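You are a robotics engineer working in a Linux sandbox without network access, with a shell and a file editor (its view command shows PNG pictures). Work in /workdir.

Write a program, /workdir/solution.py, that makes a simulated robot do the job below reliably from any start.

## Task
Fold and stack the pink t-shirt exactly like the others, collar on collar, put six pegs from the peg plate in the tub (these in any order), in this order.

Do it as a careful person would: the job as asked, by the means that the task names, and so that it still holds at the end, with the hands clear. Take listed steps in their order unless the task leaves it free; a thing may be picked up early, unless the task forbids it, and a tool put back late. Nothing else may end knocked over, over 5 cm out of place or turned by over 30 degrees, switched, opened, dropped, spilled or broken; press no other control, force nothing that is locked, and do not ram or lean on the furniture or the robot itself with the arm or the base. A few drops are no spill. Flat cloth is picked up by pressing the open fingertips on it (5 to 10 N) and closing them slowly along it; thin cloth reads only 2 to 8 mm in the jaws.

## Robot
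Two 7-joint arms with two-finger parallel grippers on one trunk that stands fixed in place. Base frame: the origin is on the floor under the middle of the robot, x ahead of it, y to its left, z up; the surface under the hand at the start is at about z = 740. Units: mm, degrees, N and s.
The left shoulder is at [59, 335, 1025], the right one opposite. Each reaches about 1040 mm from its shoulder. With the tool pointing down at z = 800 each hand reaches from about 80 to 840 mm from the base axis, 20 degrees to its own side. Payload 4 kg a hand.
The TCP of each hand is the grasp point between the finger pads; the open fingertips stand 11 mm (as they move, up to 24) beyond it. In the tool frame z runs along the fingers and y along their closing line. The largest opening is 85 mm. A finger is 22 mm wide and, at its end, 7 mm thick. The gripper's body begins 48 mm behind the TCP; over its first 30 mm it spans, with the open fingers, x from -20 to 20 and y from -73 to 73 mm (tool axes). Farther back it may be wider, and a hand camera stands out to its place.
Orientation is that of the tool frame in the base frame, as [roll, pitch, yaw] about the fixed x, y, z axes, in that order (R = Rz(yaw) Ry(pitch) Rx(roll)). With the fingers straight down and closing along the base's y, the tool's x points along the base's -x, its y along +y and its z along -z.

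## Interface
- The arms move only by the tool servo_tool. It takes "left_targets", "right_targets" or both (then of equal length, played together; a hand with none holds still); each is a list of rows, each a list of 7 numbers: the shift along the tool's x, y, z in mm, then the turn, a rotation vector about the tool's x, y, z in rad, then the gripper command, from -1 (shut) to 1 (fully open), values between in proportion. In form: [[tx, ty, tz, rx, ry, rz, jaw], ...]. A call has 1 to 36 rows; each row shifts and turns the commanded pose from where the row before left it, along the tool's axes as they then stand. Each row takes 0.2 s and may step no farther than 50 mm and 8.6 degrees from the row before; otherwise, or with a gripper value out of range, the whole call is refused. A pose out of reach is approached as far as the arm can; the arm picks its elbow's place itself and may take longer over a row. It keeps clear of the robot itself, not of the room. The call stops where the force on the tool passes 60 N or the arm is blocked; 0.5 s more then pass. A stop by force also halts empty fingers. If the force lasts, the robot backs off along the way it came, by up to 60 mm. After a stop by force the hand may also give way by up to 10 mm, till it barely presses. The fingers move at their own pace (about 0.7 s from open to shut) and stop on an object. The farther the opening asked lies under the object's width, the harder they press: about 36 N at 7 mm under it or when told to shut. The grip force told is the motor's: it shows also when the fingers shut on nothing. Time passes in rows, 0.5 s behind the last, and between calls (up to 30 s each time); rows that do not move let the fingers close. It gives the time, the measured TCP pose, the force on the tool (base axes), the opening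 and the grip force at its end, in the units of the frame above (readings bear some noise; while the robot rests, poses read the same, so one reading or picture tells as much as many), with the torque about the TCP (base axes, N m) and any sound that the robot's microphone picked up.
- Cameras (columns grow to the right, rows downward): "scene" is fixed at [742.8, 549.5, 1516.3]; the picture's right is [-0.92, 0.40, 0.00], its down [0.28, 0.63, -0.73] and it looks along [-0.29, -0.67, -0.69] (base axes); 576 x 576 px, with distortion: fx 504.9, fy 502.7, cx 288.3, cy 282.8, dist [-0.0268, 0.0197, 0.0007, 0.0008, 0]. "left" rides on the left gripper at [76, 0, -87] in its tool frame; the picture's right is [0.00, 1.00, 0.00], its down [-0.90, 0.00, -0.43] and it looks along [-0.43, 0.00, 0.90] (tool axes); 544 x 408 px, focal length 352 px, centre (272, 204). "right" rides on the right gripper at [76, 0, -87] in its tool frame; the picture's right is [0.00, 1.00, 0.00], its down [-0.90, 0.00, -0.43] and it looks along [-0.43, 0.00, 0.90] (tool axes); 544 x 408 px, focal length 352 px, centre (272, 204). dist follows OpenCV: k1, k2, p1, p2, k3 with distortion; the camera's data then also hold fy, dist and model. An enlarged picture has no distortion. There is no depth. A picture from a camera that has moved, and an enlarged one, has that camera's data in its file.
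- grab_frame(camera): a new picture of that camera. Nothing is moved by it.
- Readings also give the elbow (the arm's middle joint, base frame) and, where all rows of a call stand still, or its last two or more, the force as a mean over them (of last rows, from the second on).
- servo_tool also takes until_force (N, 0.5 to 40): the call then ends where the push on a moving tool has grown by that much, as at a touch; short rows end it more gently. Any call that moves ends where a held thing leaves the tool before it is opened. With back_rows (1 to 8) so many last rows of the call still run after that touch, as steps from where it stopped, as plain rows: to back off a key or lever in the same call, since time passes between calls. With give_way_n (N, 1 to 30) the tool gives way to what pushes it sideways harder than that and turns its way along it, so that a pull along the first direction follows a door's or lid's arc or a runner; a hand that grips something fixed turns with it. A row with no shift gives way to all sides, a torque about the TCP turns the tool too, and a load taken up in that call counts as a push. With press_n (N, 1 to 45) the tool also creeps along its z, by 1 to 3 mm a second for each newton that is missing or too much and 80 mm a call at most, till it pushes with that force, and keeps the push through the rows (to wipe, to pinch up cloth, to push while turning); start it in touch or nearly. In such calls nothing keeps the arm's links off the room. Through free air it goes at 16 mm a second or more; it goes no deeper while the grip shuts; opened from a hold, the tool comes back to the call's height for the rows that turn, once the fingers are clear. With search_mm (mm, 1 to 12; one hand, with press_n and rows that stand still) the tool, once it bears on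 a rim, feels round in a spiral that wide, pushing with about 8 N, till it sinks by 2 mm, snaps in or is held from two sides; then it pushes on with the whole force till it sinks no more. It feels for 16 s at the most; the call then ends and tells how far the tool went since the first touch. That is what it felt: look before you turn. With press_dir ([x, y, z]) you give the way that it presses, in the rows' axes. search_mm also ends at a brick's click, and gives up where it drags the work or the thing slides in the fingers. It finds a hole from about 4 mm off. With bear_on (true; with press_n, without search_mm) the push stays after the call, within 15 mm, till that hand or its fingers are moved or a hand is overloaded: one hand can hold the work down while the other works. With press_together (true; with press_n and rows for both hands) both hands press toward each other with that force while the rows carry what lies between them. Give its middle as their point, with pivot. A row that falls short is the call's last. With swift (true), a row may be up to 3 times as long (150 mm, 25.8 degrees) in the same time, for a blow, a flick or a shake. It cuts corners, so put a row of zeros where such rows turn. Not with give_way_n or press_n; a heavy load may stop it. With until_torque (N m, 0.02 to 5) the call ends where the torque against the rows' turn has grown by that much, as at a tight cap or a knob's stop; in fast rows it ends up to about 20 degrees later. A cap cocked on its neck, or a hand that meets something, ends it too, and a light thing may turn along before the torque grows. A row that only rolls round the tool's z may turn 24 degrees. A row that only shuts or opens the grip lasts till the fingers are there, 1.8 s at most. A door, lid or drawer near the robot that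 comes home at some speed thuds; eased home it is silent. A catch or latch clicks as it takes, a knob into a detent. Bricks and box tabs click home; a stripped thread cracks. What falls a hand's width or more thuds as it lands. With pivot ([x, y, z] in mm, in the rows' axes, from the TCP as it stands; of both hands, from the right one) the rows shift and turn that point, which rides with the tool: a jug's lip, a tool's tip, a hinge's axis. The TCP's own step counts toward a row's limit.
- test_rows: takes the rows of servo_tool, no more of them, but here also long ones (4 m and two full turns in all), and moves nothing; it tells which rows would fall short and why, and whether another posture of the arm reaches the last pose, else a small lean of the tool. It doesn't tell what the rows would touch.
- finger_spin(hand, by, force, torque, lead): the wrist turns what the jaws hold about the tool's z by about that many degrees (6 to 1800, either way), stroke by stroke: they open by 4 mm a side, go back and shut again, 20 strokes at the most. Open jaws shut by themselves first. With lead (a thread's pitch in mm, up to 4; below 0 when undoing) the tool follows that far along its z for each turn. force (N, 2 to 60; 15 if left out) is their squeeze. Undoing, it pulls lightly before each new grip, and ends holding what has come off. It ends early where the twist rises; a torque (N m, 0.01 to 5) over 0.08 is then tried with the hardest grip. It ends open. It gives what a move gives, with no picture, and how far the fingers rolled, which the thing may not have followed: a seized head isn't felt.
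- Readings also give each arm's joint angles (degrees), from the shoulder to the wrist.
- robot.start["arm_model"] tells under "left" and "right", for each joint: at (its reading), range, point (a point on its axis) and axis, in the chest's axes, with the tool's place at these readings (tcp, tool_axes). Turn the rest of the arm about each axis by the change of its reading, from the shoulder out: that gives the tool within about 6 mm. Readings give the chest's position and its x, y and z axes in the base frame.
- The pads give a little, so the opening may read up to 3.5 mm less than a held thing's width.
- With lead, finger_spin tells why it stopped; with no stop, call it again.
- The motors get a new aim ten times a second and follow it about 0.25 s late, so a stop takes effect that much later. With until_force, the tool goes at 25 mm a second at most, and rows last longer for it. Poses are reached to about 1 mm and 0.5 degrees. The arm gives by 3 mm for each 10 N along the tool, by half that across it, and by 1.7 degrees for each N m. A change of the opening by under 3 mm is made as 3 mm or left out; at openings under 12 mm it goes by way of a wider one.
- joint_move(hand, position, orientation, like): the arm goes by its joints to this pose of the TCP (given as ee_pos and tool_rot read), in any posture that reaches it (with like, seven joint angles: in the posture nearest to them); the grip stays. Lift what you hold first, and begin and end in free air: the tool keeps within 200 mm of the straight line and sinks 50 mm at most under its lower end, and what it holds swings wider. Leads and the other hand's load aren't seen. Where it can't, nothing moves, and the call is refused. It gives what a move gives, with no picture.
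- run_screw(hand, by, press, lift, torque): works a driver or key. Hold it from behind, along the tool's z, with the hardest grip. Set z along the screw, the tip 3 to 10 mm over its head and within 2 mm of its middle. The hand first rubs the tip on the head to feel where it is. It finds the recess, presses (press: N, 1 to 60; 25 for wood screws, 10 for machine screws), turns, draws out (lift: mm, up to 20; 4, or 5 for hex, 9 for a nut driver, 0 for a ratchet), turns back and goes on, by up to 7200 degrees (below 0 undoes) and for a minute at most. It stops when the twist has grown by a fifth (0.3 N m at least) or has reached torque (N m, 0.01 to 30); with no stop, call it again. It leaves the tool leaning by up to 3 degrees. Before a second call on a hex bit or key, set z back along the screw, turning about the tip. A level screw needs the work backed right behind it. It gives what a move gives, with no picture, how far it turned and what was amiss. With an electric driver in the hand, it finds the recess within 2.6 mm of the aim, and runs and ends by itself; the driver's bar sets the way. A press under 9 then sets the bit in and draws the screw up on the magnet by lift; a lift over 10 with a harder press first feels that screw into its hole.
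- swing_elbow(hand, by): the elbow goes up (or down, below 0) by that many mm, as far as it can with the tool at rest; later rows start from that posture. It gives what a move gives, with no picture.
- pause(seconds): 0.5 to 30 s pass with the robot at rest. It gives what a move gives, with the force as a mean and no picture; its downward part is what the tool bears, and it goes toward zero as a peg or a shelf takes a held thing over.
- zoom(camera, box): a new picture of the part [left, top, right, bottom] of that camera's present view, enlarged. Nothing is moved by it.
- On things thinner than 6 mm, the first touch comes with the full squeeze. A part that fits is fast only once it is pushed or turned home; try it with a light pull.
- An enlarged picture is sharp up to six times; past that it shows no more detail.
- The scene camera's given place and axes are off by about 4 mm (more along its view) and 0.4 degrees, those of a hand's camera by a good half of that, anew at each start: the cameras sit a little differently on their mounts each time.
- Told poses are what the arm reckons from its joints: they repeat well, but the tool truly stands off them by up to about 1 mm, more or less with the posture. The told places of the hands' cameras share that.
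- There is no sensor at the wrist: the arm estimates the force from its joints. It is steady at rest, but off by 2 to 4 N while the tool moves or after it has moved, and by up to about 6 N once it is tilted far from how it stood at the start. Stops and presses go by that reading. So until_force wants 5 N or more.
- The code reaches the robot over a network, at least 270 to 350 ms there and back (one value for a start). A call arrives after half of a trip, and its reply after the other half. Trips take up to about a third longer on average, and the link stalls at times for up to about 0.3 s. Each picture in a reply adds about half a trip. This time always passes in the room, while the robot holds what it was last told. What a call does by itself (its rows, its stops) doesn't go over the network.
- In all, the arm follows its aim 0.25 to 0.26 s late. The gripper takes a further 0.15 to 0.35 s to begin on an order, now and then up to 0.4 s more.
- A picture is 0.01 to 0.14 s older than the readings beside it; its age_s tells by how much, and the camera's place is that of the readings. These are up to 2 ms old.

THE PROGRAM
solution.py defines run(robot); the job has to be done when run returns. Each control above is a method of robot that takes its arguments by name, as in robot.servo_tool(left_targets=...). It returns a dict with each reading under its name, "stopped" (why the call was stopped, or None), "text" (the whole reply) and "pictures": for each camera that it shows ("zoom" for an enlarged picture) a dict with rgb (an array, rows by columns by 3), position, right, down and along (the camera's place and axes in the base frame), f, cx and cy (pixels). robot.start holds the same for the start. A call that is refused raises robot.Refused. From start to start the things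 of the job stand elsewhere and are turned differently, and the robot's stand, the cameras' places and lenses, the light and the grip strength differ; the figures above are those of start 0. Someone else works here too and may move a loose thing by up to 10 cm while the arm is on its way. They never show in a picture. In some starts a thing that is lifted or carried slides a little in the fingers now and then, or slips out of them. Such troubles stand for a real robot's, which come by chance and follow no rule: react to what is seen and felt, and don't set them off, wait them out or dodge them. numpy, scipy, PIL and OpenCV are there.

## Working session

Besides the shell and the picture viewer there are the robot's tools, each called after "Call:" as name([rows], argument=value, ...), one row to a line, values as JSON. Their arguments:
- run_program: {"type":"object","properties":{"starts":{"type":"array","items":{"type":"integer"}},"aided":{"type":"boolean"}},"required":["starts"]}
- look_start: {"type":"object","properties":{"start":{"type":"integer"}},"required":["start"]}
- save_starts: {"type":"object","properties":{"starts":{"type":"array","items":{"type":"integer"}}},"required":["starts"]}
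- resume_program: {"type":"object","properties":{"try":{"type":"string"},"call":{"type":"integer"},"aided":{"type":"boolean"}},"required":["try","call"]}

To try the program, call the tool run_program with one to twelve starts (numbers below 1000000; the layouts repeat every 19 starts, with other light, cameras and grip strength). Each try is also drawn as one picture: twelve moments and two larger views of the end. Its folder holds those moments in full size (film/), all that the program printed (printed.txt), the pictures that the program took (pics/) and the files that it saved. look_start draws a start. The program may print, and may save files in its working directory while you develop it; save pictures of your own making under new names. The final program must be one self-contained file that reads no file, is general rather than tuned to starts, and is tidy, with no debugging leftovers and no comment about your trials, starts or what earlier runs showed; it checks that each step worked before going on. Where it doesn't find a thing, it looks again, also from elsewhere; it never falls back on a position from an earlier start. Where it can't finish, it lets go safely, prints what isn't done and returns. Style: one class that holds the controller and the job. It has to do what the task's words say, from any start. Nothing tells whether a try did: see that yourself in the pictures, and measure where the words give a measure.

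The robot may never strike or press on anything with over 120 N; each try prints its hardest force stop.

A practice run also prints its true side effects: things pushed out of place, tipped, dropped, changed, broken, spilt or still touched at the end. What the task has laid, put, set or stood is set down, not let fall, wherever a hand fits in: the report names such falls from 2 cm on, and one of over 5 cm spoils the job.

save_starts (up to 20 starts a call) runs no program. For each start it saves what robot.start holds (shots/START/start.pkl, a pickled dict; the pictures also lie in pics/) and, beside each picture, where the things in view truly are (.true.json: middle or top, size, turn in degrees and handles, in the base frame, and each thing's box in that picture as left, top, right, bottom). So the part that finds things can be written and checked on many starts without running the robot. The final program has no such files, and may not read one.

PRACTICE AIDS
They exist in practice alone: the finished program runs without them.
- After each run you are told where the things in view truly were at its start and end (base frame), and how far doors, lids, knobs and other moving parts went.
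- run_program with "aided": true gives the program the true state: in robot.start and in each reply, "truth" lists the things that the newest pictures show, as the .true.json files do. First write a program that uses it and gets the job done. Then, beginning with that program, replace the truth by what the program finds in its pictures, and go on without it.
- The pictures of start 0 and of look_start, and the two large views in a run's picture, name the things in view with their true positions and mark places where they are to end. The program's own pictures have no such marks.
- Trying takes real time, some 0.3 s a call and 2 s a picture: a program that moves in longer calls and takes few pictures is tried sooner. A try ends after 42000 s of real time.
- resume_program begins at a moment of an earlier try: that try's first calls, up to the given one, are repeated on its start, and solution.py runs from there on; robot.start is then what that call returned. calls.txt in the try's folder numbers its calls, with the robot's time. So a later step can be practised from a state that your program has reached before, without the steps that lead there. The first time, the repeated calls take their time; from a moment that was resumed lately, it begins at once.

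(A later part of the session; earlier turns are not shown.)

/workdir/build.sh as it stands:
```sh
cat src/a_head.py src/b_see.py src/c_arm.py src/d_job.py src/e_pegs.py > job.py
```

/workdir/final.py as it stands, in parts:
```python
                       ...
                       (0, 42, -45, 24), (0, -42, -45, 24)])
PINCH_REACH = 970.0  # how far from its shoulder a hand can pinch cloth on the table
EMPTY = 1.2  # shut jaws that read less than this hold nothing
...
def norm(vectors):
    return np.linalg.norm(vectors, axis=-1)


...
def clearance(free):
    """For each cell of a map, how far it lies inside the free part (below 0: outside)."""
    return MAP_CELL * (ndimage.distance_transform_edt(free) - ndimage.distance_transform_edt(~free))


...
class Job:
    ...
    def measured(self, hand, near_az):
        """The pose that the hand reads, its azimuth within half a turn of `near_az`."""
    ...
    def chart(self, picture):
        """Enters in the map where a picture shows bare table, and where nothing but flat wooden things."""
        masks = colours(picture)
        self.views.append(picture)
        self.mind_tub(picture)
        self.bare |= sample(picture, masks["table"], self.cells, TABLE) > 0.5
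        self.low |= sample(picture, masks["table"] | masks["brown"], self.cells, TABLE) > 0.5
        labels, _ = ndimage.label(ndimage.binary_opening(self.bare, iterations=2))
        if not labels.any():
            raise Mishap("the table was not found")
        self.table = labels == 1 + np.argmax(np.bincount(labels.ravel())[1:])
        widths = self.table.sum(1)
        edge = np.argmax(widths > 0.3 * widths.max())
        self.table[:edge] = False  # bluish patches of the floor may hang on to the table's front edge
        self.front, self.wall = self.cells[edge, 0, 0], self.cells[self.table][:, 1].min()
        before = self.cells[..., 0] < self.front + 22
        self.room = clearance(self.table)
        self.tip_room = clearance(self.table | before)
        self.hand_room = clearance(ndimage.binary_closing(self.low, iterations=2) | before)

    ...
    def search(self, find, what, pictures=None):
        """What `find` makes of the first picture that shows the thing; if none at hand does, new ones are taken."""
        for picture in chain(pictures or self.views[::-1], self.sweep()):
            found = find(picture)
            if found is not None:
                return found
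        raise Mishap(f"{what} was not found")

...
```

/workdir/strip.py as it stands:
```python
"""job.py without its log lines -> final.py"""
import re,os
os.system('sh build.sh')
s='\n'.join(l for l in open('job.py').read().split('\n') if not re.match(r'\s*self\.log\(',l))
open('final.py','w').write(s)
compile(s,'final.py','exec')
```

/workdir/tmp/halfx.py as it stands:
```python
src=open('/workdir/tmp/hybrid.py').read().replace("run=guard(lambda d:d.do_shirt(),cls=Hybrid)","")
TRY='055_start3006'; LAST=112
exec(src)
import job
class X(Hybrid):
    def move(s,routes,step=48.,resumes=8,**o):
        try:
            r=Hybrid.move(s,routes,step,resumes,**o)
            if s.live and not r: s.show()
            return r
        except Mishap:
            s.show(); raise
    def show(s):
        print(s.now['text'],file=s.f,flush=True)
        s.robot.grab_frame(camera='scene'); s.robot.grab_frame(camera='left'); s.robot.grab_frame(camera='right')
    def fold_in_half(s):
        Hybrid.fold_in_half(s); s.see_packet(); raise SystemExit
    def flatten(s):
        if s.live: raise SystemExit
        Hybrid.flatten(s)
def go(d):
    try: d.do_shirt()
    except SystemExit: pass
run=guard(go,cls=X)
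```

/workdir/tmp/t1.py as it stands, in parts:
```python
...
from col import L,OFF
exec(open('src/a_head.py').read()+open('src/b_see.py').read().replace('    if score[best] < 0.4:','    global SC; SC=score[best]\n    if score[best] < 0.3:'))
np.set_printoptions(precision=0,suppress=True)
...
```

```bash
cd /workdir; cp -r src tmp/src_v8; python3 - <<'E'
def rep(f,old,new):
    s=open(f).read(); assert s.count(old)==1,(f,old); open(f,'w').write(s.replace(old,new))
rep('src/a_head.py','''PINCH_REACH = 970.0''','''BASE_FRONT = 162.0  # the front edge of the plate that the arms stand on, which is level with the table
PINCH_REACH = 970.0''')
rep('src/c_arm.py','''        self.tip_room = clearance(self.table | before)
''','''        self.tip_room = np.minimum(clearance(self.table | before), self.cells[..., 0] - BASE_FRONT)
''')
rep('src/c_arm.py','''            cut = re.search(r"row (\\d+)",
                            stopped + "".join(str(text) for key, text in self.now.items() if "out of reach" in key))
            done = min(first + (int(cut[1]) if cut else 36), count)
            for hand, path in paths.items():
                self.aim[hand] = path[done].copy()
                if stopped or cut:
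                    self.aim[hand][:6] = self.measured(hand, path[done][3])[:6]
            if not (stopped or cut):
                continue
            unloaded = max(norm(self.now[hand + "_contact_force"]) for hand in paths) < 8
            if stopped and "held thing" not in stopped and not (unloaded and "blocked;" in stopped):
''','''            short = {key.split()[0]: str(text) for key, text in self.now.items() if "out of reach" in key}
            loaded = [hand for hand in paths if norm(self.now[hand + "_contact_force"]) >= 8]
            cut = re.search(r"row (\\d+)", stopped + "".join(short.values()))
            done = min(first + (int(cut[1]) if cut else 36), count)
            for hand, path in paths.items():
                self.aim[hand] = path[done].copy()
                # A pressing hand stands off its aim, and keeps that aim if only the other hand fell short.
                if stopped or cut and (hand in short or hand not in loaded):
                    self.aim[hand][:6] = self.measured(hand, path[done][3])[:6]
            if not (stopped or cut):
                continue
            if stopped and "held thing" not in stopped and (loaded or "blocked;" not in stopped):
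''')
E
python3 strip.py; diff final.py tmp/final_v8.py; cp tmp/halfx.py solution.py; sed -i 's/^run=guard(go,cls=X)/run=guard(go,cls=X,K=lambda s:{"BASE_FRONT":0.})/' solution.py; tail -2 solution.py
```

```text
27d26
< BASE_FRONT = 162.0  # the front edge of the plate that the arms stand on, which is level with the table
513,515c512,513
<             short = {key.split()[0]: str(text) for key, text in self.now.items() if "out of reach" in key}
<             loaded = [hand for hand in paths if norm(self.now[hand + "_contact_force"]) >= 8]
<             cut = re.search(r"row (\d+)", stopped + "".join(short.values()))
---
>             cut = re.search(r"row (\d+)",
>                             stopped + "".join(str(text) for key, text in self.now.items() if "out of reach" in key))
519,520c517
<                 # A pressing hand stands off its aim, and keeps that aim if only the other hand fell short.
<                 if stopped or cut and (hand in short or hand not in loaded):
---
>                 if stopped or cut:
524c521,522
<             if stopped and "held thing" not in stopped and (loaded or "blocked;" not in stopped):
---
>             unloaded = max(norm(self.now[hand + "_contact_force"]) for hand in paths) < 8
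>             if stopped and "held thing" not in stopped and not (unloaded and "blocked;" in stopped):
614c612
<         self.tip_room = np.minimum(clearance(self.table | before), self.cells[..., 0] - BASE_FRONT)
---
>         self.tip_room = clearance(self.table | before)
    except SystemExit: pass
run=guard(go,cls=X,K=lambda s:{"BASE_FRONT":0.})
```

Call:
resume_program(try="055_start3006", call=83)

```text
start 3006: the program ran to its end; ended at 285 s after 13 calls; force stops 0; side effects: none; picture: runs/060_start3006/film.png
truly, at the start (base frame, mm): pink t-shirt middle [737.0, 227.0, 772.0], its own corners (two of the hem, then the upper outer ends) [[816.0, 216.0, 741.0], [743.0, 222.0, 741.0], [708.0, 333.0, 741.0], [776.0, 140.0, 741.0]], the middle of its top edge [659.0, 265.0, 745.0], 21% lying open; peg middle [352.0, 322.0, 752.0], turned 167.0 degrees; tub top [537.0, 312.0, 744.0], turned -1.0 degrees; peg middle [335.0, 248.0, 752.0], turned 171.0 degrees; peg middle [318.0, 174.0, 752.0], turned 164.0 degrees; peg middle [334.0, 209.0, 752.0], turned -13.0 degrees; peg middle [351.0, 283.0, 752.0], turned -15.0 degrees; peg middle [317.0, 135.0, 752.0], turned -10.0 degrees; grooved post middle [500.0, 565.0, 829.0], turned -90.0 degrees; grooved post middle [500.0, 615.0, 829.0], turned -90.0 degrees; grooved post middle [500.0, 665.0, 829.0], turned -90.0 degrees; corner knob middle [420.0, 560.0, 752.0], turned -90.0 degrees; corner knob middle [420.0, 615.0, 752.0], turned -90.0 degrees; corner knob middle [420.0, 670.0, 752.0], turned -90.0 degrees; top frame middle [300.0, 570.0, 745.0], turned -90.0 degrees; tub middle [537.0, 312.0, 778.0], turned -1.0 degrees
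truly, at the end (base frame, mm): pink t-shirt middle [490.0, -75.0, 754.0], its own corners (two of the hem, then the upper outer ends) [[543.0, -68.0, 764.0], [558.0, -48.0, 755.0], [530.0, -80.0, 748.0], [527.0, -22.0, 749.0]], the middle of its top edge [611.0, -58.0, 742.0], 27% lying open; peg middle [352.0, 322.0, 752.0], turned 167.0 degrees; tub top [537.0, 312.0, 744.0], turned -1.0 degrees; peg middle [335.0, 248.0, 752.0], turned 171.0 degrees; peg middle [318.0, 174.0, 752.0], turned 164.0 degrees; peg middle [334.0, 209.0, 752.0], turned -13.0 degrees; peg middle [351.0, 283.0, 752.0], turned -15.0 degrees; peg middle [317.0, 135.0, 752.0], turned -10.0 degrees; grooved post middle [500.0, 565.0, 829.0], turned -90.0 degrees; grooved post middle [500.0, 615.0, 829.0], turned -90.0 degrees; tub middle [537.0, 312.0, 778.0], turned -1.0 degrees; grooved post middle [500.0, 665.0, 829.0], turned -90.0 degrees; corner knob middle [420.0, 560.0, 752.0], turned -90.0 degrees; corner knob middle [420.0, 615.0, 752.0], turned -90.0 degrees
```

```bash
cd /workdir; cp tmp/halfx.py solution.py; sed -n '/LIVE/,$p' runs/060_start3006/log.txt | cut -c1-300
```

```text
> LIVE {l[-0.28 -0.04 -0.76 0.00 0.00 -0.00 -0.20] r[-0.54 -0.34 0.28 -0.18 0.20 0.02 -0.20]}
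> track [-0.13 0.78 0.00]
> edges [96 94 93 92 87]
> touch {l[-82 1.18 -8] r[108 -17 51]} 46
  1   11 t254.7 se fold.fold_in_h.pinch_end.pinch |l 188 -70 849 F 0 -1 0 o40.4 J -76 -128 -46 57 |r 213 -194 845 F 0 -1 -2 o40.0 J 107 102 44 67 
  2   18 t258.0 se fold.fold_in_h.pinch_end.pinch |l 188 -70 785 F -1 1 0 o40.4 J -87 -144 -52 62 |r 213 -194 782 F 0 -1 0 o40.0 J 109 116 58 68 
  3   32 t259.6 se fold.fold_in_h.pinch_end.pinch |l 188 -70 768 F 0 4 2 o40.4 J -88 -146 -56 66 |r 214 -193 764 F 2 -1 19 o40.8 J 109 119 62 69  left hand ou:row 3 (row 3: the arm would meet the robot's body; short by 7.0 mm and 0.0 degrees)
  4   43 t260.7 se fold.fold_in_h.pinch_end.pinch |l 188 -70 768 F 0 3 2 o40.4 J -88 -146 -56 66 |r 214 -193 764 F 2 -1 19 o40.8 J 109 120 62 69  left hand ou:row 1 (row 1: the arm would meet the robot's body; short by 8.0 mm and 0.0 degrees)
  5   61 t262.3 se fold.fold_in_h.pinch_end.pinch |l 188 -70 769 F 0 2 4 o25.2 J -88 -146 -55 65 |r 219 -192 765 F 4 -1 20 o26.8 J 109 119 61 69  left hand ou:row 1 (row 1: the arm would meet the robot's body; short by 7.0 mm and 0.0 degrees)
  6   80 t263.9 se fold.fold_in_h.pinch_end.pinch |l 198 -70 768 F 0 5 20 o6.8 J -90 -146 -56 68 |r 224 -190 766 F 4 -2 23 o4.8 J 110 118 60 69 
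> half left 54 422 78 0
> half right -48 418 79 0
  7  121 t268.1 se fold.fold_in_h       |l 524 -11 784 F 0 2 1 o5.2 J -117 -145 -46 81 |r 546 -134 778 F -1 -1 1 o4.4 J 130 103 55 78 
  8  143 t270.1 se fold.fold_in_h.let_go |l 556 -6 834 F 1 2 -2 o34.0 J -116 -138 -42 78 |r 576 -129 829 F 0 -1 0 o34.4 J 132 97 50 77 
  9  146 t271.4 se fold.see_packe.see_shirt.alone |l 556 -7 916 F 0 1 0 o34.0 J -111 -129 -35 73 |r 576 -129 921 F -1 0 -1 o34.4 J 132 90 45 73 
 10  150 t277.2 se fold.see_packe.see_shirt.alone |l 433 422 1150 F 1 1 0 o85.2 J -95 -64 -18 33 |r 371 -79 1308 F -1 -1 -1 o85.2 J 105 59 14 -42 
 11  153 t280.9 jo fold.see_packe.see_shirt.alone.straighte.swing |l 432 421 1153 F 0 0 0 o85.2 J -41 -20 -9 23 
 12  155 t284.7 jo fold.see_packe.see_shirt.alone.straighte.swing |r 370 -78 1307 F -1 -1 1 o85.2 J 78 27 18 -46 
 13 PIC p00_fold 
> packet [502 -75 188] [190 235] in frame [-98 3] [92 238]
```

Call:
resume_program(try="055_start3006", call=83)

```text
start 3006: the program ran to its end; ended at 283 s after 10 calls; force stops 0; side effects: none; picture: runs/061_start3006/film.png
truly, at the start (base frame, mm): pink t-shirt middle [737.0, 227.0, 772.0], its own corners (two of the hem, then the upper outer ends) [[816.0, 216.0, 741.0], [743.0, 222.0, 741.0], [708.0, 333.0, 741.0], [776.0, 140.0, 741.0]], the middle of its top edge [659.0, 265.0, 745.0], 21% lying open; peg middle [352.0, 322.0, 752.0], turned 167.0 degrees; tub top [537.0, 312.0, 744.0], turned -1.0 degrees; peg middle [335.0, 248.0, 752.0], turned 171.0 degrees; peg middle [318.0, 174.0, 752.0], turned 164.0 degrees; peg middle [334.0, 209.0, 752.0], turned -13.0 degrees; peg middle [351.0, 283.0, 752.0], turned -15.0 degrees; peg middle [317.0, 135.0, 752.0], turned -10.0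 degrees; grooved post middle [500.0, 565.0, 829.0], turned -90.0 degrees; grooved post middle [500.0, 615.0, 829.0], turned -90.0 degrees; grooved post middle [500.0, 665.0, 829.0], turned -90.0 degrees; corner knob middle [420.0, 560.0, 752.0], turned -90.0 degrees; corner knob middle [420.0, 615.0, 752.0], turned -90.0 degrees; corner knob middle [420.0, 670.0, 752.0], turned -90.0 degrees; top frame middle [300.0, 570.0, 745.0], turned -90.0 degrees; tub middle [537.0, 312.0, 778.0], turned -1.0 degrees
truly, at the end (base frame, mm): pink t-shirt middle [491.0, -76.0, 754.0], its own corners (two of the hem, then the upper outer ends) [[538.0, -64.0, 765.0], [564.0, -40.0, 756.0], [531.0, -82.0, 747.0], [527.0, -25.0, 750.0]], the middle of its top edge [612.0, -60.0, 742.0], 27% lying open; peg middle [352.0, 322.0, 752.0], turned 167.0 degrees; tub top [537.0, 312.0, 744.0], turned -1.0 degrees; peg middle [335.0, 248.0, 752.0], turned 171.0 degrees; peg middle [318.0, 174.0, 752.0], turned 164.0 degrees; peg middle [334.0, 209.0, 752.0], turned -13.0 degrees; peg middle [351.0, 283.0, 752.0], turned -15.0 degrees; peg middle [317.0, 135.0, 752.0], turned -10.0 degrees; grooved post middle [500.0, 565.0, 829.0], turned -90.0 degrees; grooved post middle [500.0, 615.0, 829.0], turned -90.0 degrees; tub middle [537.0, 312.0, 778.0], turned -1.0 degrees; grooved post middle [500.0, 665.0, 829.0], turned -90.0 degrees; corner knob middle [420.0, 560.0, 752.0], turned -90.0 degrees; corner knob middle [420.0, 615.0, 752.0], turned -90.0 degrees
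```

```bash
cd /workdir; cp tmp/final_v8.py solution.py; sed -n '/LIVE/,$p' runs/061_start3006/log.txt | cut -c1-300; python3 - <<'E'
import glob,cv2,numpy as np
ims=[cv2.resize(cv2.imread(sorted(glob.glob(f'runs/{r}_start3006/pics/*.png'))[-1])[40:340,120:420],None,fx=2.5,fy=2.5,interpolation=cv2.INTER_CUBIC) for r in ('060','061')]
cv2.imwrite('tmp/v.png',np.hstack(ims))
E
```

```text
> LIVE {l[-0.28 -0.04 -0.76 0.00 0.00 -0.00 -0.20] r[-0.54 -0.34 0.28 -0.18 0.20 0.02 -0.20]}
> track [-0.13 0.78 0.00]
> edges [96 94 93 92 87]
> touch {l[-82 1.18 -8] r[108 -17 51]} 58
  1   10 t254.6 se fold.fold_in_h.pinch_end.pinch |l 200 -69 848 F 0 0 0 o40.4 J -79 -130 -45 57 |r 213 -194 845 F 1 -1 -1 o40.0 J 107 102 44 67 
  2   15 t257.9 se fold.fold_in_h.pinch_end.pinch |l 200 -68 785 F 0 1 0 o40.4 J -87 -142 -53 65 |r 213 -194 782 F -1 -2 -1 o40.0 J 109 116 58 67 
  3   44 t261.2 se fold.fold_in_h.pinch_end.pinch |l 211 -68 768 F 2 4 16 o8.4 J -90 -144 -56 69 |r 223 -191 766 F 2 -1 21 o4.4 J 110 118 60 69 
> half left 54 410 87 0
> half right -48 418 79 0
  4   89 t265.3 se fold.fold_in_h       |l 516 -12 786 F -1 2 0 o6.8 J -114 -143 -48 82 |r 546 -134 778 F -1 0 2 o4.0 J 130 103 55 78 
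  5  107 t267.1 se fold.fold_in_h.let_go |l 546 -7 838 F 0 1 -2 o34.0 J -114 -136 -43 79 |r 577 -129 829 F 0 -2 -2 o34.0 J 133 97 50 78 
  6  109 t269.2 se fold.see_packe.see_shirt.alone |l 547 -7 919 F 0 1 -1 o34.0 J -109 -127 -36 73 |r 576 -129 920 F 1 -1 -1 o34.0 J 132 90 44 73 
  7  112 t275.0 se fold.see_packe.see_shirt.alone |l 432 422 1152 F 1 2 -2 o85.2 J -95 -63 -19 34 |r 370 -79 1307 F -1 0 0 o85.2 J 106 59 15 -43 
  8  115 t278.8 jo fold.see_packe.see_shirt.alone.straighte.swing |l 432 422 1152 F 1 1 1 o85.2 J -38 -17 -9 22 
  9  117 t282.5 jo fold.see_packe.see_shirt.alone.straighte.swing |r 370 -78 1307 F -1 0 0 o85.2 J 77 25 18 -46 
 10 PIC p00_fold 
> packet [503 -78 186] [189 233] in frame [-100 2] [91 236]
```

View /workdir/tmp/v.png

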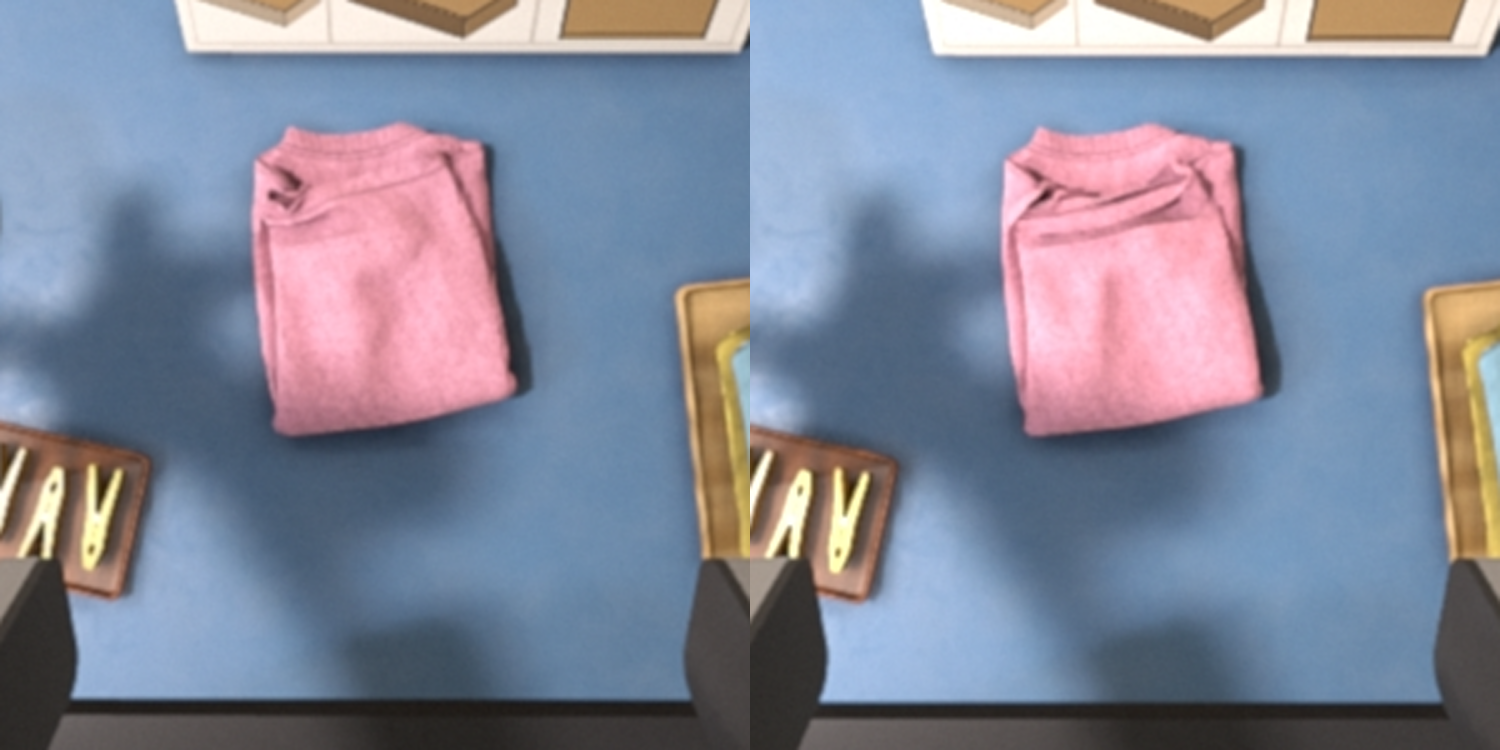

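```bash
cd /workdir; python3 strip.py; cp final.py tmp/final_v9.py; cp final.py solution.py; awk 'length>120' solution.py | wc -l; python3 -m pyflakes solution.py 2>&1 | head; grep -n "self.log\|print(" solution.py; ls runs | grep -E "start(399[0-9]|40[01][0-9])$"
```

```text
0
python3.13: No module named pyflakes
1416:                print(f"Not done: {', '.join(steps)} ({mishap})")
```

Call:
run_program(starts=[3990,3991,3994,3996,3999,4000,4001,4004,4006,4008,4013,4016])

```text
start 3990: the program ran to its end; ended at 523 s after 211 calls; force stops 0; side effects: none; picture: runs/062_start3990/film.png
truly, at the start (base frame, mm): pink t-shirt middle [868.0, -22.0, 772.0], its own corners (two of the hem, then the upper outer ends) [[947.0, -19.0, 741.0], [875.0, -26.0, 741.0], [820.0, 78.0, 741.0], [922.0, -100.0, 741.0]], the middle of its top edge [784.0, 2.0, 745.0], 20% lying open; peg middle [449.0, 68.0, 752.0], turned -159.0 degrees; peg middle [443.0, 107.0, 752.0], turned 18.0 degrees; peg middle [497.0, -35.0, 752.0], turned 21.0 degrees; peg middle [476.0, -3.0, 752.0], turned -161.0 degrees; peg middle [470.0, 36.0, 752.0], turned 25.0 degrees; peg middle [422.0, 140.0, 752.0], turned -156.0 degrees; grooved post middle [600.0, 315.0, 829.0], turned -90.0 degrees; grooved post middle [600.0, 365.0, 829.0], turned -90.0 degrees; grooved post middle [600.0, 415.0, 829.0], turned -90.0 degrees; corner knob middle [520.0, 310.0, 752.0], turned -90.0 degrees; corner knob middle [520.0, 365.0, 752.0], turned -90.0 degrees; top frame middle [400.0, 320.0, 745.0], turned -90.0 degrees; corner knob middle [520.0, 420.0, 752.0], turned -90.0 degrees; peg plate middle [460.0, 52.0, 745.0], turned -159.0 degrees; tub middle [640.0, 22.0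, 778.0], turned -6.0 degrees
truly, at the end (base frame, mm): pink t-shirt middle [470.0, -750.0, 802.0], its own corners (two of the hem, then the upper outer ends) [[519.0, -688.0, 796.0], [543.0, -746.0, 800.0], [466.0, -700.0, 808.0], [522.0, -763.0, 813.0]], the middle of its top edge [582.0, -698.0, 787.0], 27% lying open; peg middle [632.0, 10.0, 752.0], turned -62.0 degrees; tub top [639.0, 17.0, 744.0], turned -8.0 degrees; peg middle [650.0, 23.0, 752.0], turned 112.0 degrees; peg middle [643.0, 6.0, 768.0], turned 6.0 degrees; peg middle [639.0, 29.0, 768.0], turned -169.0 degrees; peg middle [628.0, 8.0, 784.0], turned -64.0 degrees; peg middle [649.0, 22.0, 784.0], turned 112.0 degrees; peg plate middle [460.0, 52.0, 745.0], turned -159.0 degrees

start 3991: the program ran to its end; ended at 542 s after 209 calls; force stops 0; side effects: none; picture: runs/062_start3991/film.png
truly, at the start (base frame, mm): pink t-shirt middle [765.0, -65.0, 772.0], its own corners (two of the hem, then the upper outer ends) [[844.0, -64.0, 741.0], [771.0, -69.0, 741.0], [719.0, 36.0, 741.0], [817.0, -144.0, 741.0]], the middle of its top edge [682.0, -39.0, 745.0], 21% lying open; peg middle [393.0, -45.0, 752.0], turned -165.0 degrees; tub top [590.0, -16.0, 744.0], turned -11.0 degrees; peg middle [389.0, -6.0, 752.0], turned 18.0 degrees; peg middle [412.0, -79.0, 752.0], turned 21.0 degrees; peg middle [365.0, 66.0, 752.0], turned 16.0 degrees; peg middle [345.0, 100.0, 752.0], turned -162.0 degrees; peg middle [369.0, 27.0, 752.0], turned -158.0 degrees; grooved post middle [550.0, 315.0, 829.0], turned -90.0 degrees; grooved post middle [550.0, 365.0, 829.0], turned -90.0 degrees; tub middle [590.0, -16.0, 778.0], turned -11.0 degrees; corner knob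 middle [470.0, 310.0, 752.0], turned -90.0 degrees; grooved post middle [550.0, 415.0, 829.0], turned -90.0 degrees; corner knob middle [470.0, 365.0, 752.0], turned -90.0 degrees; peg plate middle [379.0, 10.0, 745.0], turned 18.0 degrees; top frame middle [350.0, 320.0, 745.0], turned -90.0 degrees
truly, at the end (base frame, mm): pink t-shirt middle [417.0, -692.0, 802.0], its own corners (two of the hem, then the upper outer ends) [[494.0, -644.0, 787.0], [468.0, -722.0, 792.0], [469.0, -675.0, 807.0], [464.0, -740.0, 801.0]], the middle of its top edge [543.0, -722.0, 787.0], 29% lying open; peg middle [591.0, -28.0, 752.0], turned 3.0 degrees; tub top [590.0, -13.0, 744.0], turned -11.0 degrees; peg middle [586.0, -10.0, 752.0], turned -179.0 degrees; peg middle [604.0, -18.0, 768.0], turned 67.0 degrees; peg middle [581.0, -7.0, 768.0], turned -115.0 degrees; peg middle [591.0, -25.0, 784.0], turned -2.0 degrees; peg middle [591.0, 0.0, 784.0], turned 174.0 degrees; grooved post middle [550.0, 415.0, 829.0], turned -90.0 degrees; grooved post middle [550.0, 365.0, 829.0], turned -90.0 degrees; grooved post middle [550.0, 315.0, 829.0], turned -90.0 degrees; corner knob middle [470.0, 420.0, 752.0], turned -90.0 degrees; peg plate middle [379.0, 11.0, 745.0], turned 18.0 degrees; corner knob middle [470.0, 365.0, 752.0], turned -90.0 degrees

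start 3994: the program ran to its end; ended at 1075 s after 381 calls; force stops 0; side effects: none; picture: runs/062_start3994/film.png
truly, at the start (base frame, mm): pink t-shirt middle [737.0, 226.0, 772.0], its own corners (two of the hem, then the upper outer ends) [[816.0, 215.0, 741.0], [743.0, 222.0, 741.0], [708.0, 333.0, 741.0], [776.0, 140.0, 741.0]], the middle of its top edge [659.0, 265.0, 745.0], 21% lying open; peg middle [352.0, 322.0, 752.0], turned 167.0 degrees; peg middle [335.0, 248.0, 752.0], turned 171.0 degrees; peg middle [318.0, 174.0, 752.0], turned 164.0 degrees; peg middle [334.0, 209.0, 752.0], turned -13.0 degrees; peg middle [351.0, 283.0, 752.0], turned -15.0 degrees; peg middle [317.0, 135.0, 752.0], turned -10.0 degrees; grooved post middle [500.0, 565.0, 829.0], turned -90.0 degrees; grooved post middle [500.0, 615.0, 829.0], turned -90.0 degrees; corner knob middle [420.0, 560.0, 752.0], turned -90.0 degrees; top frame middle [300.0, 570.0, 745.0], turned -90.0 degrees; grooved post middle [500.0, 665.0, 829.0], turned -90.0 degrees; corner knob middle [420.0, 615.0, 752.0], turned -90.0 degrees; corner knob middle [420.0, 670.0, 752.0], turned -90.0 degrees; tub middle [537.0, 311.0, 778.0], turned -1.0 degrees; peg plate middle [335.0, 228.0, 745.0], turned -13.0 degrees
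truly, at the end (base frame, mm): pink t-shirt middle [347.0, -443.0, 799.0], its own corners (two of the hem, then the upper outer ends) [[403.0, -398.0, 791.0], [414.0, -452.0, 793.0], [385.0, -403.0, 806.0], [409.0, -470.0, 804.0]], the middle of its top edge [479.0, -420.0, 787.0], 31% lying open; peg middle [538.0, 298.0, 752.0], turned -34.0 degrees; tub top [540.0, 307.0, 744.0], turned 0.0 degrees; peg middle [548.0, 320.0, 753.0], turned 140.0 degrees; peg middle [550.0, 296.0, 768.0], turned 31.0 degrees; peg middle [542.0, 313.0, 770.0], turned -151.0 degrees; peg middle [538.0, 294.0, 785.0], turned -32.0 degrees; peg middle [548.0, 315.0, 786.0], turned 141.0 degrees; peg plate middle [333.0, 241.0, 745.0], turned -13.0 degrees; folded yellow t-shirt middle [373.0, -430.0, 754.0], turned -85.0 degrees

start 3996: the program ran to its end; ended at 602 s after 248 calls; force stops 0; side effects: none; picture: runs/062_start3996/film.png
truly, at the start (base frame, mm): pink t-shirt middle [934.0, -156.0, 772.0], its own corners (two of the hem, then the upper outer ends) [[1012.0, -140.0, 741.0], [941.0, -158.0, 741.0], [872.0, -64.0, 741.0], [999.0, -224.0, 741.0]], the middle of its top edge [848.0, -145.0, 745.0], 21% lying open; peg middle [468.0, -137.0, 752.0], turned -1.0 degrees; peg middle [461.0, -213.0, 752.0], turned -5.0 degrees; peg middle [456.0, -174.0, 752.0], turned 173.0 degrees; peg middle [475.0, -62.0, 752.0], turned -8.0 degrees; peg middle [470.0, -23.0, 752.0], turned 178.0 degrees; peg middle [463.0, -99.0, 752.0], turned 175.0 degrees; grooved post middle [700.0, 165.0, 829.0], turned -90.0 degrees; top frame middle [500.0, 170.0, 745.0], turned -90.0 degrees; grooved post middle [700.0, 215.0, 829.0], turned -90.0 degrees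; corner knob middle [620.0, 160.0, 752.0], turned -90.0 degrees; corner knob middle [620.0, 215.0, 752.0], turned -90.0 degrees; grooved post middle [700.0, 265.0, 829.0], turned -90.0 degrees; corner knob middle [620.0, 270.0, 752.0], turned -90.0 degrees; peg plate middle [465.0, -118.0, 745.0], turned 175.0 degrees; tub middle [741.0, -193.0, 778.0], turned -13.0 degrees
truly, at the end (base frame, mm): pink t-shirt middle [561.0, -800.0, 802.0], its own corners (two of the hem, then the upper outer ends) [[652.0, -776.0, 787.0], [598.0, -868.0, 795.0], [618.0, -793.0, 808.0], [602.0, -840.0, 792.0]], the middle of its top edge [673.0, -837.0, 787.0], 29% lying open; peg middle [746.0, -196.0, 769.0], turned -141.0 degrees; peg middle [743.0, -215.0, 785.0], turned -20.0 degrees; peg middle [750.0, -190.0, 785.0], turned 157.0 degrees; peg plate middle [465.0, -118.0, 745.0], turned 175.0 degrees; grooved post middle [700.0, 265.0, 829.0], turned -90.0 degrees

start 3999: the program ran to its end; ended at 598 s after 239 calls; force stops 0; side effects: none; picture: runs/062_start3999/film.png
truly, at the start (base frame, mm): pink t-shirt middle [794.0, 75.0, 772.0], its own corners (two of the hem, then the upper outer ends) [[873.0, 68.0, 741.0], [800.0, 71.0, 741.0], [759.0, 180.0, 741.0], [837.0, -9.0, 741.0]], the middle of its top edge [714.0, 110.0, 745.0], 21% lying open; peg middle [371.0, 106.0, 752.0], turned -12.0 degrees; peg middle [345.0, -6.0, 752.0], turned 169.0 degrees; peg middle [347.0, -45.0, 752.0], turned -9.0 degrees; peg middle [359.0, 30.0, 752.0], turned -5.0 degrees; peg middle [369.0, 144.0, 752.0], turned 174.0 degrees; peg middle [357.0, 69.0, 752.0], turned 171.0 degrees; grooved post middle [550.0, 415.0, 829.0], turned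 -90.0 degrees; grooved post middle [550.0, 465.0, 829.0], turned -90.0 degrees; grooved post middle [550.0, 515.0, 829.0], turned -90.0 degrees; corner knob middle [470.0, 410.0, 752.0], turned -90.0 degrees; corner knob middle [470.0, 465.0, 752.0], turned -90.0 degrees; corner knob middle [470.0, 520.0, 752.0], turned -90.0 degrees; top frame middle [350.0, 420.0, 745.0], turned -90.0 degrees; tub middle [591.0, 47.0, 778.0], turned 4.0 degrees; leaflet middle [819.0, -290.0, 873.0], turned -90.0 degrees
truly, at the end (base frame, mm): pink t-shirt middle [357.0, -662.0, 803.0], its own corners (two of the hem, then the upper outer ends) [[429.0, -618.0, 794.0], [385.0, -692.0, 800.0], [425.0, -637.0, 805.0], [394.0, -690.0, 798.0]], the middle of its top edge [480.0, -661.0, 787.0], 27% lying open; peg middle [586.0, 43.0, 752.0], turned -63.0 degrees; tub top [590.0, 50.0, 744.0], turned 4.0 degrees; peg middle [607.0, 59.0, 753.0], turned 119.0 degrees; peg middle [592.0, 37.0, 768.0], turned 1.0 degrees; peg middle [585.0, 53.0, 769.0], turned -179.0 degrees; peg middle [577.0, 41.0, 784.0], turned -61.0 degrees; peg middle [597.0, 54.0, 785.0], turned 116.0 degrees; peg plate middle [358.0, 50.0, 745.0], turned 171.0 degrees; folded blue t-shirt middle [380.0, -663.0, 775.0], turned -89.0 degrees

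start 4000: the program ran to its end; ended at 555 s after 226 calls; force stops 0; side effects: none; picture: runs/062_start4000/film.png
truly, at the start (base frame, mm): pink t-shirt middle [749.0, 424.0, 772.0], its own corners (two of the hem, then the upper outer ends) [[828.0, 427.0, 741.0], [756.0, 420.0, 741.0], [701.0, 523.0, 741.0], [803.0, 346.0, 741.0]], the middle of its top edge [665.0, 447.0, 745.0], 21% lying open; peg middle [369.0, 451.0, 752.0], turned -34.0 degrees; tub top [552.0, 426.0, 744.0], turned 1.0 degrees; peg middle [292.0, 320.0, 752.0], turned -31.0 degrees; peg middle [331.0, 385.0, 752.0], turned -27.0 degrees; peg middle [305.0, 356.0, 752.0], turned 147.0 degrees; peg middle [382.0, 487.0, 752.0], turned 152.0 degrees; peg middle [343.0, 422.0, 752.0], turned 149.0 degrees; grooved post middle [500.0, 765.0, 829.0], turned -90.0 degrees; folded blue t-shirt middle [364.0, -213.0, 775.0], turned -89.0 degrees; folded yellow t-shirt middle [374.0, -209.0, 754.0], turned -91.0 degrees; tub middle [552.0, 426.0, 778.0], turned 1.0 degrees; grooved post middle [500.0, 815.0, 829.0], turned -90.0 degrees; clothes tray middle [369.0, -208.0, 746.0], turned -90.0 degrees; corner knob middle [420.0, 760.0, 752.0], turned -90.0 degrees; peg plate middle [337.0, 403.0, 745.0], turned 149.0 degrees
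truly, at the end (base frame, mm): pink t-shirt middle [351.0, -217.0, 801.0], its own corners (two of the hem, then the upper outer ends) [[408.0, -163.0, 794.0], [390.0, -242.0, 799.0], [419.0, -206.0, 810.0], [402.0, -238.0, 802.0]], the middle of its top edge [485.0, -223.0, 781.0], 31% lying open; peg middle [561.0, 413.0, 752.0], turned -25.0 degrees; tub top [558.0, 419.0, 744.0], turned 2.0 degrees; peg middle [564.0, 431.0, 753.0], turned 162.0 degrees; peg middle [569.0, 408.0, 768.0], turned 42.0 degrees; peg middle [556.0, 420.0, 770.0], turned -138.0 degrees; peg middle [554.0, 402.0, 785.0], turned -20.0 degrees; peg middle [561.0, 430.0, 787.0], turned 152.0 degrees; folded blue t-shirt middle [364.0, -211.0, 775.0], turned -88.0 degrees; folded yellow t-shirt middle [374.0, -206.0, 754.0], turned -91.0 degrees; peg plate middle [337.0, 403.0, 745.0], turned 149.0 degrees; clothes tray middle [369.0, -206.0, 746.0], turned -89.0 degrees

start 4001: the program ran to its end; ended at 586 s after 250 calls; force stops 0; side effects: none; picture: runs/062_start4001/film.png
truly, at the start (base frame, mm): pink t-shirt middle [843.0, -286.0, 772.0], its own corners (two of the hem, then the upper outer ends) [[919.0, -264.0, 741.0], [851.0, -288.0, 741.0], [772.0, -202.0, 741.0], [915.0, -349.0, 741.0]], the middle of its top edge [757.0, -284.0, 745.0], 20% lying open; peg middle [405.0, -319.0, 752.0], turned 13.0 degrees; tub top [636.0, -279.0, 744.0], turned -5.0 degrees; peg middle [391.0, -244.0, 752.0], turned 10.0 degrees; peg middle [362.0, -133.0, 752.0], turned -170.0 degrees; peg middle [376.0, -208.0, 752.0], turned -166.0 degrees; peg middle [390.0, -283.0, 752.0], turned -173.0 degrees; peg middle [377.0, -169.0, 752.0], turned 8.0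 degrees; grooved post middle [600.0, 65.0, 829.0], turned -90.0 degrees; grooved post middle [600.0, 115.0, 829.0], turned -90.0 degrees; corner knob middle [520.0, 60.0, 752.0], turned -90.0 degrees; grooved post middle [600.0, 165.0, 829.0], turned -90.0 degrees; corner knob middle [520.0, 115.0, 752.0], turned -90.0 degrees; tub middle [636.0, -279.0, 778.0], turned -5.0 degrees; top frame middle [400.0, 70.0, 745.0], turned -90.0 degrees; peg plate middle [384.0, -226.0, 745.0], turned 10.0 degrees
truly, at the end (base frame, mm): peg middle [656.0, -278.0, 768.0], turned 43.0 degrees; peg middle [639.0, -264.0, 768.0], turned -140.0 degrees; peg middle [642.0, -282.0, 784.0], turned -29.0 degrees; peg middle [652.0, -261.0, 784.0], turned 148.0 degrees; grooved post middle [600.0, 165.0, 829.0], turned -90.0 degrees; grooved post middle [600.0, 115.0, 829.0], turned -90.0 degrees; peg plate middle [384.0, -226.0, 745.0], turned 10.0 degrees; corner knob middle [520.0, 170.0, 752.0], turned -90.0 degrees; grooved post middle [600.0, 65.0, 829.0], turned -90.0 degrees; corner knob middle [520.0, 115.0, 752.0], turned -90.0 degrees

start 4004: the program ran to its end; ended at 555 s after 235 calls; force stops 0; side effects: none; picture: runs/062_start4004/film.png
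truly, at the start (base frame, mm): pink t-shirt middle [864.0, 110.0, 772.0], its own corners (two of the hem, then the upper outer ends) [[943.0, 112.0, 741.0], [870.0, 106.0, 741.0], [818.0, 210.0, 741.0], [916.0, 31.0, 741.0]], the middle of its top edge [781.0, 135.0, 745.0], 20% lying open; peg middle [497.0, 196.0, 752.0], turned 135.0 degrees; peg middle [443.0, 142.0, 752.0], turned 139.0 degrees; peg middle [389.0, 88.0, 752.0], turned 132.0 degrees; peg middle [368.0, 56.0, 752.0], turned -42.0 degrees; peg middle [422.0, 109.0, 752.0], turned -45.0 degrees; peg middle [475.0, 163.0, 752.0], turned -47.0 degrees; grooved post middle [600.0, 415.0, 829.0], turned -90.0 degrees; grooved post middle [600.0, 465.0, 829.0], turned -90.0 degrees; corner knob middle [520.0, 410.0, 752.0], turned -90.0 degrees; top frame middle [400.0, 420.0, 745.0], turned -90.0 degrees; corner knob middle [520.0, 465.0, 752.0], turned -90.0 degrees; grooved post middle [600.0, 515.0, 829.0], turned -90.0 degrees; peg plate middle [432.0, 126.0, 745.0], turned -45.0 degrees; corner knob middle [520.0, 520.0, 752.0], turned -90.0 degrees; tub middle [646.0, 44.0, 778.0], turned -8.0 degrees
truly, at the end (base frame, mm): pink t-shirt middle [438.0, -637.0, 802.0], its own corners (two of the hem, then the upper outer ends) [[525.0, -614.0, 792.0], [458.0, -668.0, 791.0], [483.0, -601.0, 807.0], [486.0, -673.0, 786.0]], the middle of its top edge [569.0, -690.0, 783.0], 30% lying open; peg middle [633.0, 31.0, 752.0], turned -62.0 degrees; tub top [636.0, 39.0, 744.0], turned -8.0 degrees; peg middle [651.0, 45.0, 753.0], turned 121.0 degrees; peg middle [640.0, 25.0, 768.0], turned 5.0 degrees; peg middle [635.0, 41.0, 769.0], turned -175.0 degrees; peg middle [627.0, 28.0, 784.0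], turned -62.0 degrees; peg middle [640.0, 44.0, 786.0], turned 115.0 degrees; peg plate middle [437.0, 131.0, 745.0], turned -45.0 degrees

start 4006: the program ran to its end; ended at 509 s after 212 calls; force stops 0; side effects: none; picture: runs/062_start4006/film.png
truly, at the start (base frame, mm): pink t-shirt middle [774.0, 99.0, 772.0], its own corners (two of the hem, then the upper outer ends) [[852.0, 109.0, 741.0], [781.0, 96.0, 741.0], [717.0, 194.0, 741.0], [834.0, 26.0, 741.0]], the middle of its top edge [688.0, 116.0, 745.0], 20% lying open; peg middle [344.0, 9.0, 752.0], turned -179.0 degrees; tub top [579.0, 162.0, 744.0], turned -21.0 degrees; peg middle [345.0, 123.0, 752.0], turned 0.0 degrees; peg middle [354.0, -29.0, 752.0], turned 3.0 degrees; peg middle [349.0, 47.0, 752.0], turned 7.0 degrees; peg middle [335.0, 160.0, 752.0], turned -174.0 degrees; peg middle [339.0, 84.0, 752.0], turned -177.0 degrees; grooved post middle [550.0, 415.0, 829.0], turned -90.0 degrees; grooved post middle [550.0, 465.0, 829.0], turned -90.0 degrees; corner knob middle [470.0, 410.0, 752.0], turned -90.0 degrees; tub middle [579.0, 162.0, 778.0], turned -21.0 degrees; grooved post middle [550.0, 515.0, 829.0], turned -90.0 degrees; corner knob middle [470.0, 465.0, 752.0], turned -90.0 degrees; top frame middle [350.0, 420.0, 745.0], turned -90.0 degrees; leaflet middle [819.0, -290.0, 873.0], turned -90.0 degrees
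truly, at the end (base frame, mm): pink t-shirt middle [387.0, -538.0, 801.0], its own corners (two of the hem, then the upper outer ends) [[459.0, -535.0, 791.0], [446.0, -593.0, 795.0], [427.0, -505.0, 814.0], [423.0, -570.0, 794.0]], the middle of its top edge [508.0, -570.0, 788.0], 30% lying open; peg middle [576.0, 154.0, 752.0], turned -55.0 degrees; peg middle [589.0, 170.0, 752.0], turned 124.0 degrees; peg middle [588.0, 152.0, 768.0], turned 18.0 degrees; peg middle [578.0, 173.0, 768.0], turned -159.0 degrees; peg middle [575.0, 155.0, 784.0], turned -50.0 degrees; peg middle [591.0, 173.0, 784.0], turned 125.0 degrees; peg plate middle [344.0, 66.0, 745.0], turned -177.0 degrees; folded blue t-shirt middle [411.0, -547.0, 775.0], turned -109.0 degrees; folded yellow t-shirt middle [420.0, -544.0, 754.0], turned -112.0 degrees

start 4008: the program ran to its end; ended at 515 s after 203 calls; force stops 0; side effects: none; picture: runs/062_start4008/film.png
truly, at the start (base frame, mm): pink t-shirt middle [844.0, 43.0, 772.0], its own corners (two of the hem, then the upper outer ends) [[921.0, 62.0, 741.0], [851.0, 40.0, 741.0], [777.0, 130.0, 741.0], [912.0, -23.0, 741.0]], the middle of its top edge [757.0, 49.0, 745.0], 21% lying open; peg middle [385.0, -14.0, 752.0], turned 129.0 degrees; tub top [643.0, -17.0, 744.0], turned 8.0 degrees; peg middle [476.0, 54.0, 752.0], turned -52.0 degrees; peg middle [419.0, 4.0, 752.0], turned -45.0 degrees; peg middle [361.0, -45.0, 752.0], turned -49.0 degrees; peg middle [500.0, 85.0, 752.0], turned 134.0 degrees; peg middle [442.0, 35.0, 752.0], turned 131.0 degrees; grooved post middle [600.0, 365.0, 829.0], turned -90.0 degrees; grooved post middle [600.0, 415.0, 829.0], turned -90.0 degrees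; grooved post middle [600.0, 465.0, 829.0], turned -90.0 degrees; corner knob middle [520.0, 360.0, 752.0], turned -90.0 degrees; corner knob middle [520.0, 415.0, 752.0], turned -90.0 degrees; top frame middle [400.0, 370.0, 745.0], turned -90.0 degrees; corner knob middle [520.0, 470.0, 752.0], turned -90.0 degrees; tub middle [643.0, -17.0, 778.0], turned 8.0 degrees
truly, at the end (base frame, mm): pink t-shirt middle [424.0, -652.0, 803.0], its own corners (two of the hem, then the upper outer ends) [[483.0, -616.0, 793.0], [471.0, -691.0, 797.0], [479.0, -613.0, 809.0], [482.0, -668.0, 789.0]], the middle of its top edge [553.0, -627.0, 787.0], 29% lying open; peg middle [639.0, -29.0, 752.0], turned 172.0 degrees; tub top [642.0, -17.0, 744.0], turned 8.0 degrees; peg middle [648.0, -6.0, 753.0], turned -15.0 degrees; peg middle [645.0, -15.0, 769.0], turned 69.0 degrees; peg middle [627.0, -12.0, 768.0], turned 78.0 degrees; peg middle [641.0, -29.0, 785.0], turned 175.0 degrees; peg middle [644.0, -7.0, 785.0], turned -11.0 degrees; grooved post middle [600.0, 465.0, 829.0], turned -90.0 degrees; grooved post middle [600.0, 415.0, 829.0], turned -90.0 degrees; grooved post middle [600.0, 365.0, 829.0], turned -90.0 degrees; corner knob middle [520.0, 470.0, 752.0], turned -90.0 degrees; peg plate middle [430.0, 20.0, 745.0], turned 131.0 degrees; corner knob middle [520.0, 415.0, 752.0], turned -90.0 degrees; top frame middle [400.0, 370.0, 745.0], turned -90.0 degrees; corner knob middle [520.0, 360.0, 752.0], turned -90.0 degrees

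start 4013: the program ran to its end; ended at 538 s after 209 calls; force stops 0; side effects: none; picture: runs/062_start4013/film.png
truly, at the start (base frame, mm): pink t-shirt middle [737.0, 227.0, 772.0], its own corners (two of the hem, then the upper outer ends) [[816.0, 216.0, 741.0], [743.0, 222.0, 741.0], [708.0, 333.0, 741.0], [776.0, 140.0, 741.0]], the middle of its top edge [659.0, 265.0, 745.0], 21% lying open; peg middle [352.0, 322.0, 752.0], turned 167.0 degrees; tub top [537.0, 312.0, 744.0], turned -1.0 degrees; peg middle [335.0, 248.0, 752.0], turned 171.0 degrees; peg middle [318.0, 174.0, 752.0], turned 164.0 degrees; peg middle [334.0, 209.0, 752.0], turned -13.0 degrees; peg middle [351.0, 283.0, 752.0], turned -15.0 degrees; peg middle [317.0, 135.0, 752.0], turned -10.0 degrees; grooved post middle [500.0, 565.0, 829.0], turned -90.0 degrees; grooved post middle [500.0, 615.0, 829.0], turned -90.0 degrees; grooved post middle [500.0, 665.0, 829.0], turned -90.0 degrees; corner knob middle [420.0, 560.0, 752.0], turned -90.0 degrees; peg plate middle [335.0, 228.0, 745.0], turned -13.0 degrees; corner knob middle [420.0, 615.0, 752.0], turned -90.0 degrees; corner knob middle [420.0, 670.0, 752.0], turned -90.0 degrees; top frame middle [300.0, 570.0, 745.0], turned -90.0 degrees
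truly, at the end (base frame, mm): pink t-shirt middle [347.0, -441.0, 800.0], its own corners (two of the hem, then the upper outer ends) [[416.0, -419.0, 788.0], [406.0, -473.0, 802.0], [384.0, -391.0, 805.0], [411.0, -444.0, 800.0]], the middle of its top edge [476.0, -431.0, 787.0], 29% lying open; peg middle [536.0, 300.0, 752.0], turned -29.0 degrees; tub top [541.0, 311.0, 744.0], turned 0.0 degrees; peg middle [546.0, 321.0, 752.0], turned 148.0 degrees; peg middle [548.0, 304.0, 768.0], turned 34.0 degrees; peg middle [535.0, 324.0, 768.0], turned -144.0 degrees; peg middle [537.0, 301.0, 784.0], turned -36.0 degrees; peg middle [548.0, 320.0, 784.0], turned 139.0 degrees; peg plate middle [335.0, 221.0, 745.0], turned -13.0 degrees; folded blue t-shirt middle [370.0, -439.0, 775.0], turned -83.0 degrees; folded yellow t-shirt middle [382.0, -429.0, 754.0], turned -86.0 degrees; clothes tray middle [374.0, -434.0, 746.0], turned -84.0 degrees

start 4016: the program ran to its end; ended at 518 s after 205 calls; force stops 0; side effects: none; picture: runs/062_start4016/film.png
truly, at the start (base frame, mm): pink t-shirt middle [768.0, 307.0, 772.0], its own corners (two of the hem, then the upper outer ends) [[847.0, 314.0, 741.0], [775.0, 303.0, 741.0], [715.0, 403.0, 741.0], [826.0, 232.0, 741.0]], the middle of its top edge [684.0, 326.0, 745.0], 21% lying open; peg middle [321.0, 401.0, 752.0], turned -174.0 degrees; tub top [601.0, 249.0, 744.0], turned -1.0 degrees; peg middle [349.0, 213.0, 752.0], turned 9.0 degrees; peg middle [333.0, 364.0, 752.0], turned 4.0 degrees; peg middle [341.0, 289.0, 752.0], turned 6.0 degrees; peg middle [329.0, 325.0, 752.0], turned -170.0 degrees; peg middle [337.0, 250.0, 752.0], turned -177.0 degrees; grooved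 post middle [550.0, 615.0, 829.0], turned -90.0 degrees; grooved post middle [550.0, 665.0, 829.0], turned -90.0 degrees; corner knob middle [470.0, 610.0, 752.0], turned -90.0 degrees; top frame middle [350.0, 620.0, 745.0], turned -90.0 degrees; grooved post middle [550.0, 715.0, 829.0], turned -90.0 degrees; corner knob middle [470.0, 665.0, 752.0], turned -90.0 degrees; peg plate middle [335.0, 307.0, 745.0], turned 6.0 degrees; tub middle [601.0, 249.0, 778.0], turned -1.0 degrees
truly, at the end (base frame, mm): pink t-shirt middle [377.0, -391.0, 800.0], its own corners (two of the hem, then the upper outer ends) [[455.0, -371.0, 787.0], [449.0, -412.0, 791.0], [424.0, -343.0, 809.0], [396.0, -438.0, 802.0]], the middle of its top edge [494.0, -416.0, 787.0], 27% lying open; tub top [601.0, 244.0, 744.0], turned 1.0 degrees; peg middle [611.0, 260.0, 753.0], turned 151.0 degrees; peg middle [608.0, 232.0, 768.0], turned 24.0 degrees; peg middle [600.0, 247.0, 769.0], turned -156.0 degrees; peg middle [596.0, 231.0, 784.0], turned -40.0 degrees; peg middle [609.0, 250.0, 785.0], turned 135.0 degrees; folded blue t-shirt middle [401.0, -397.0, 775.0], turned -101.0 degrees; peg plate middle [335.0, 307.0, 745.0], turned 6.0 degrees; folded yellow t-shirt middle [411.0, -399.0, 754.0], turned -104.0 degrees; clothes tray middle [407.0, -393.0, 746.0], turned -102.0 degrees
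```

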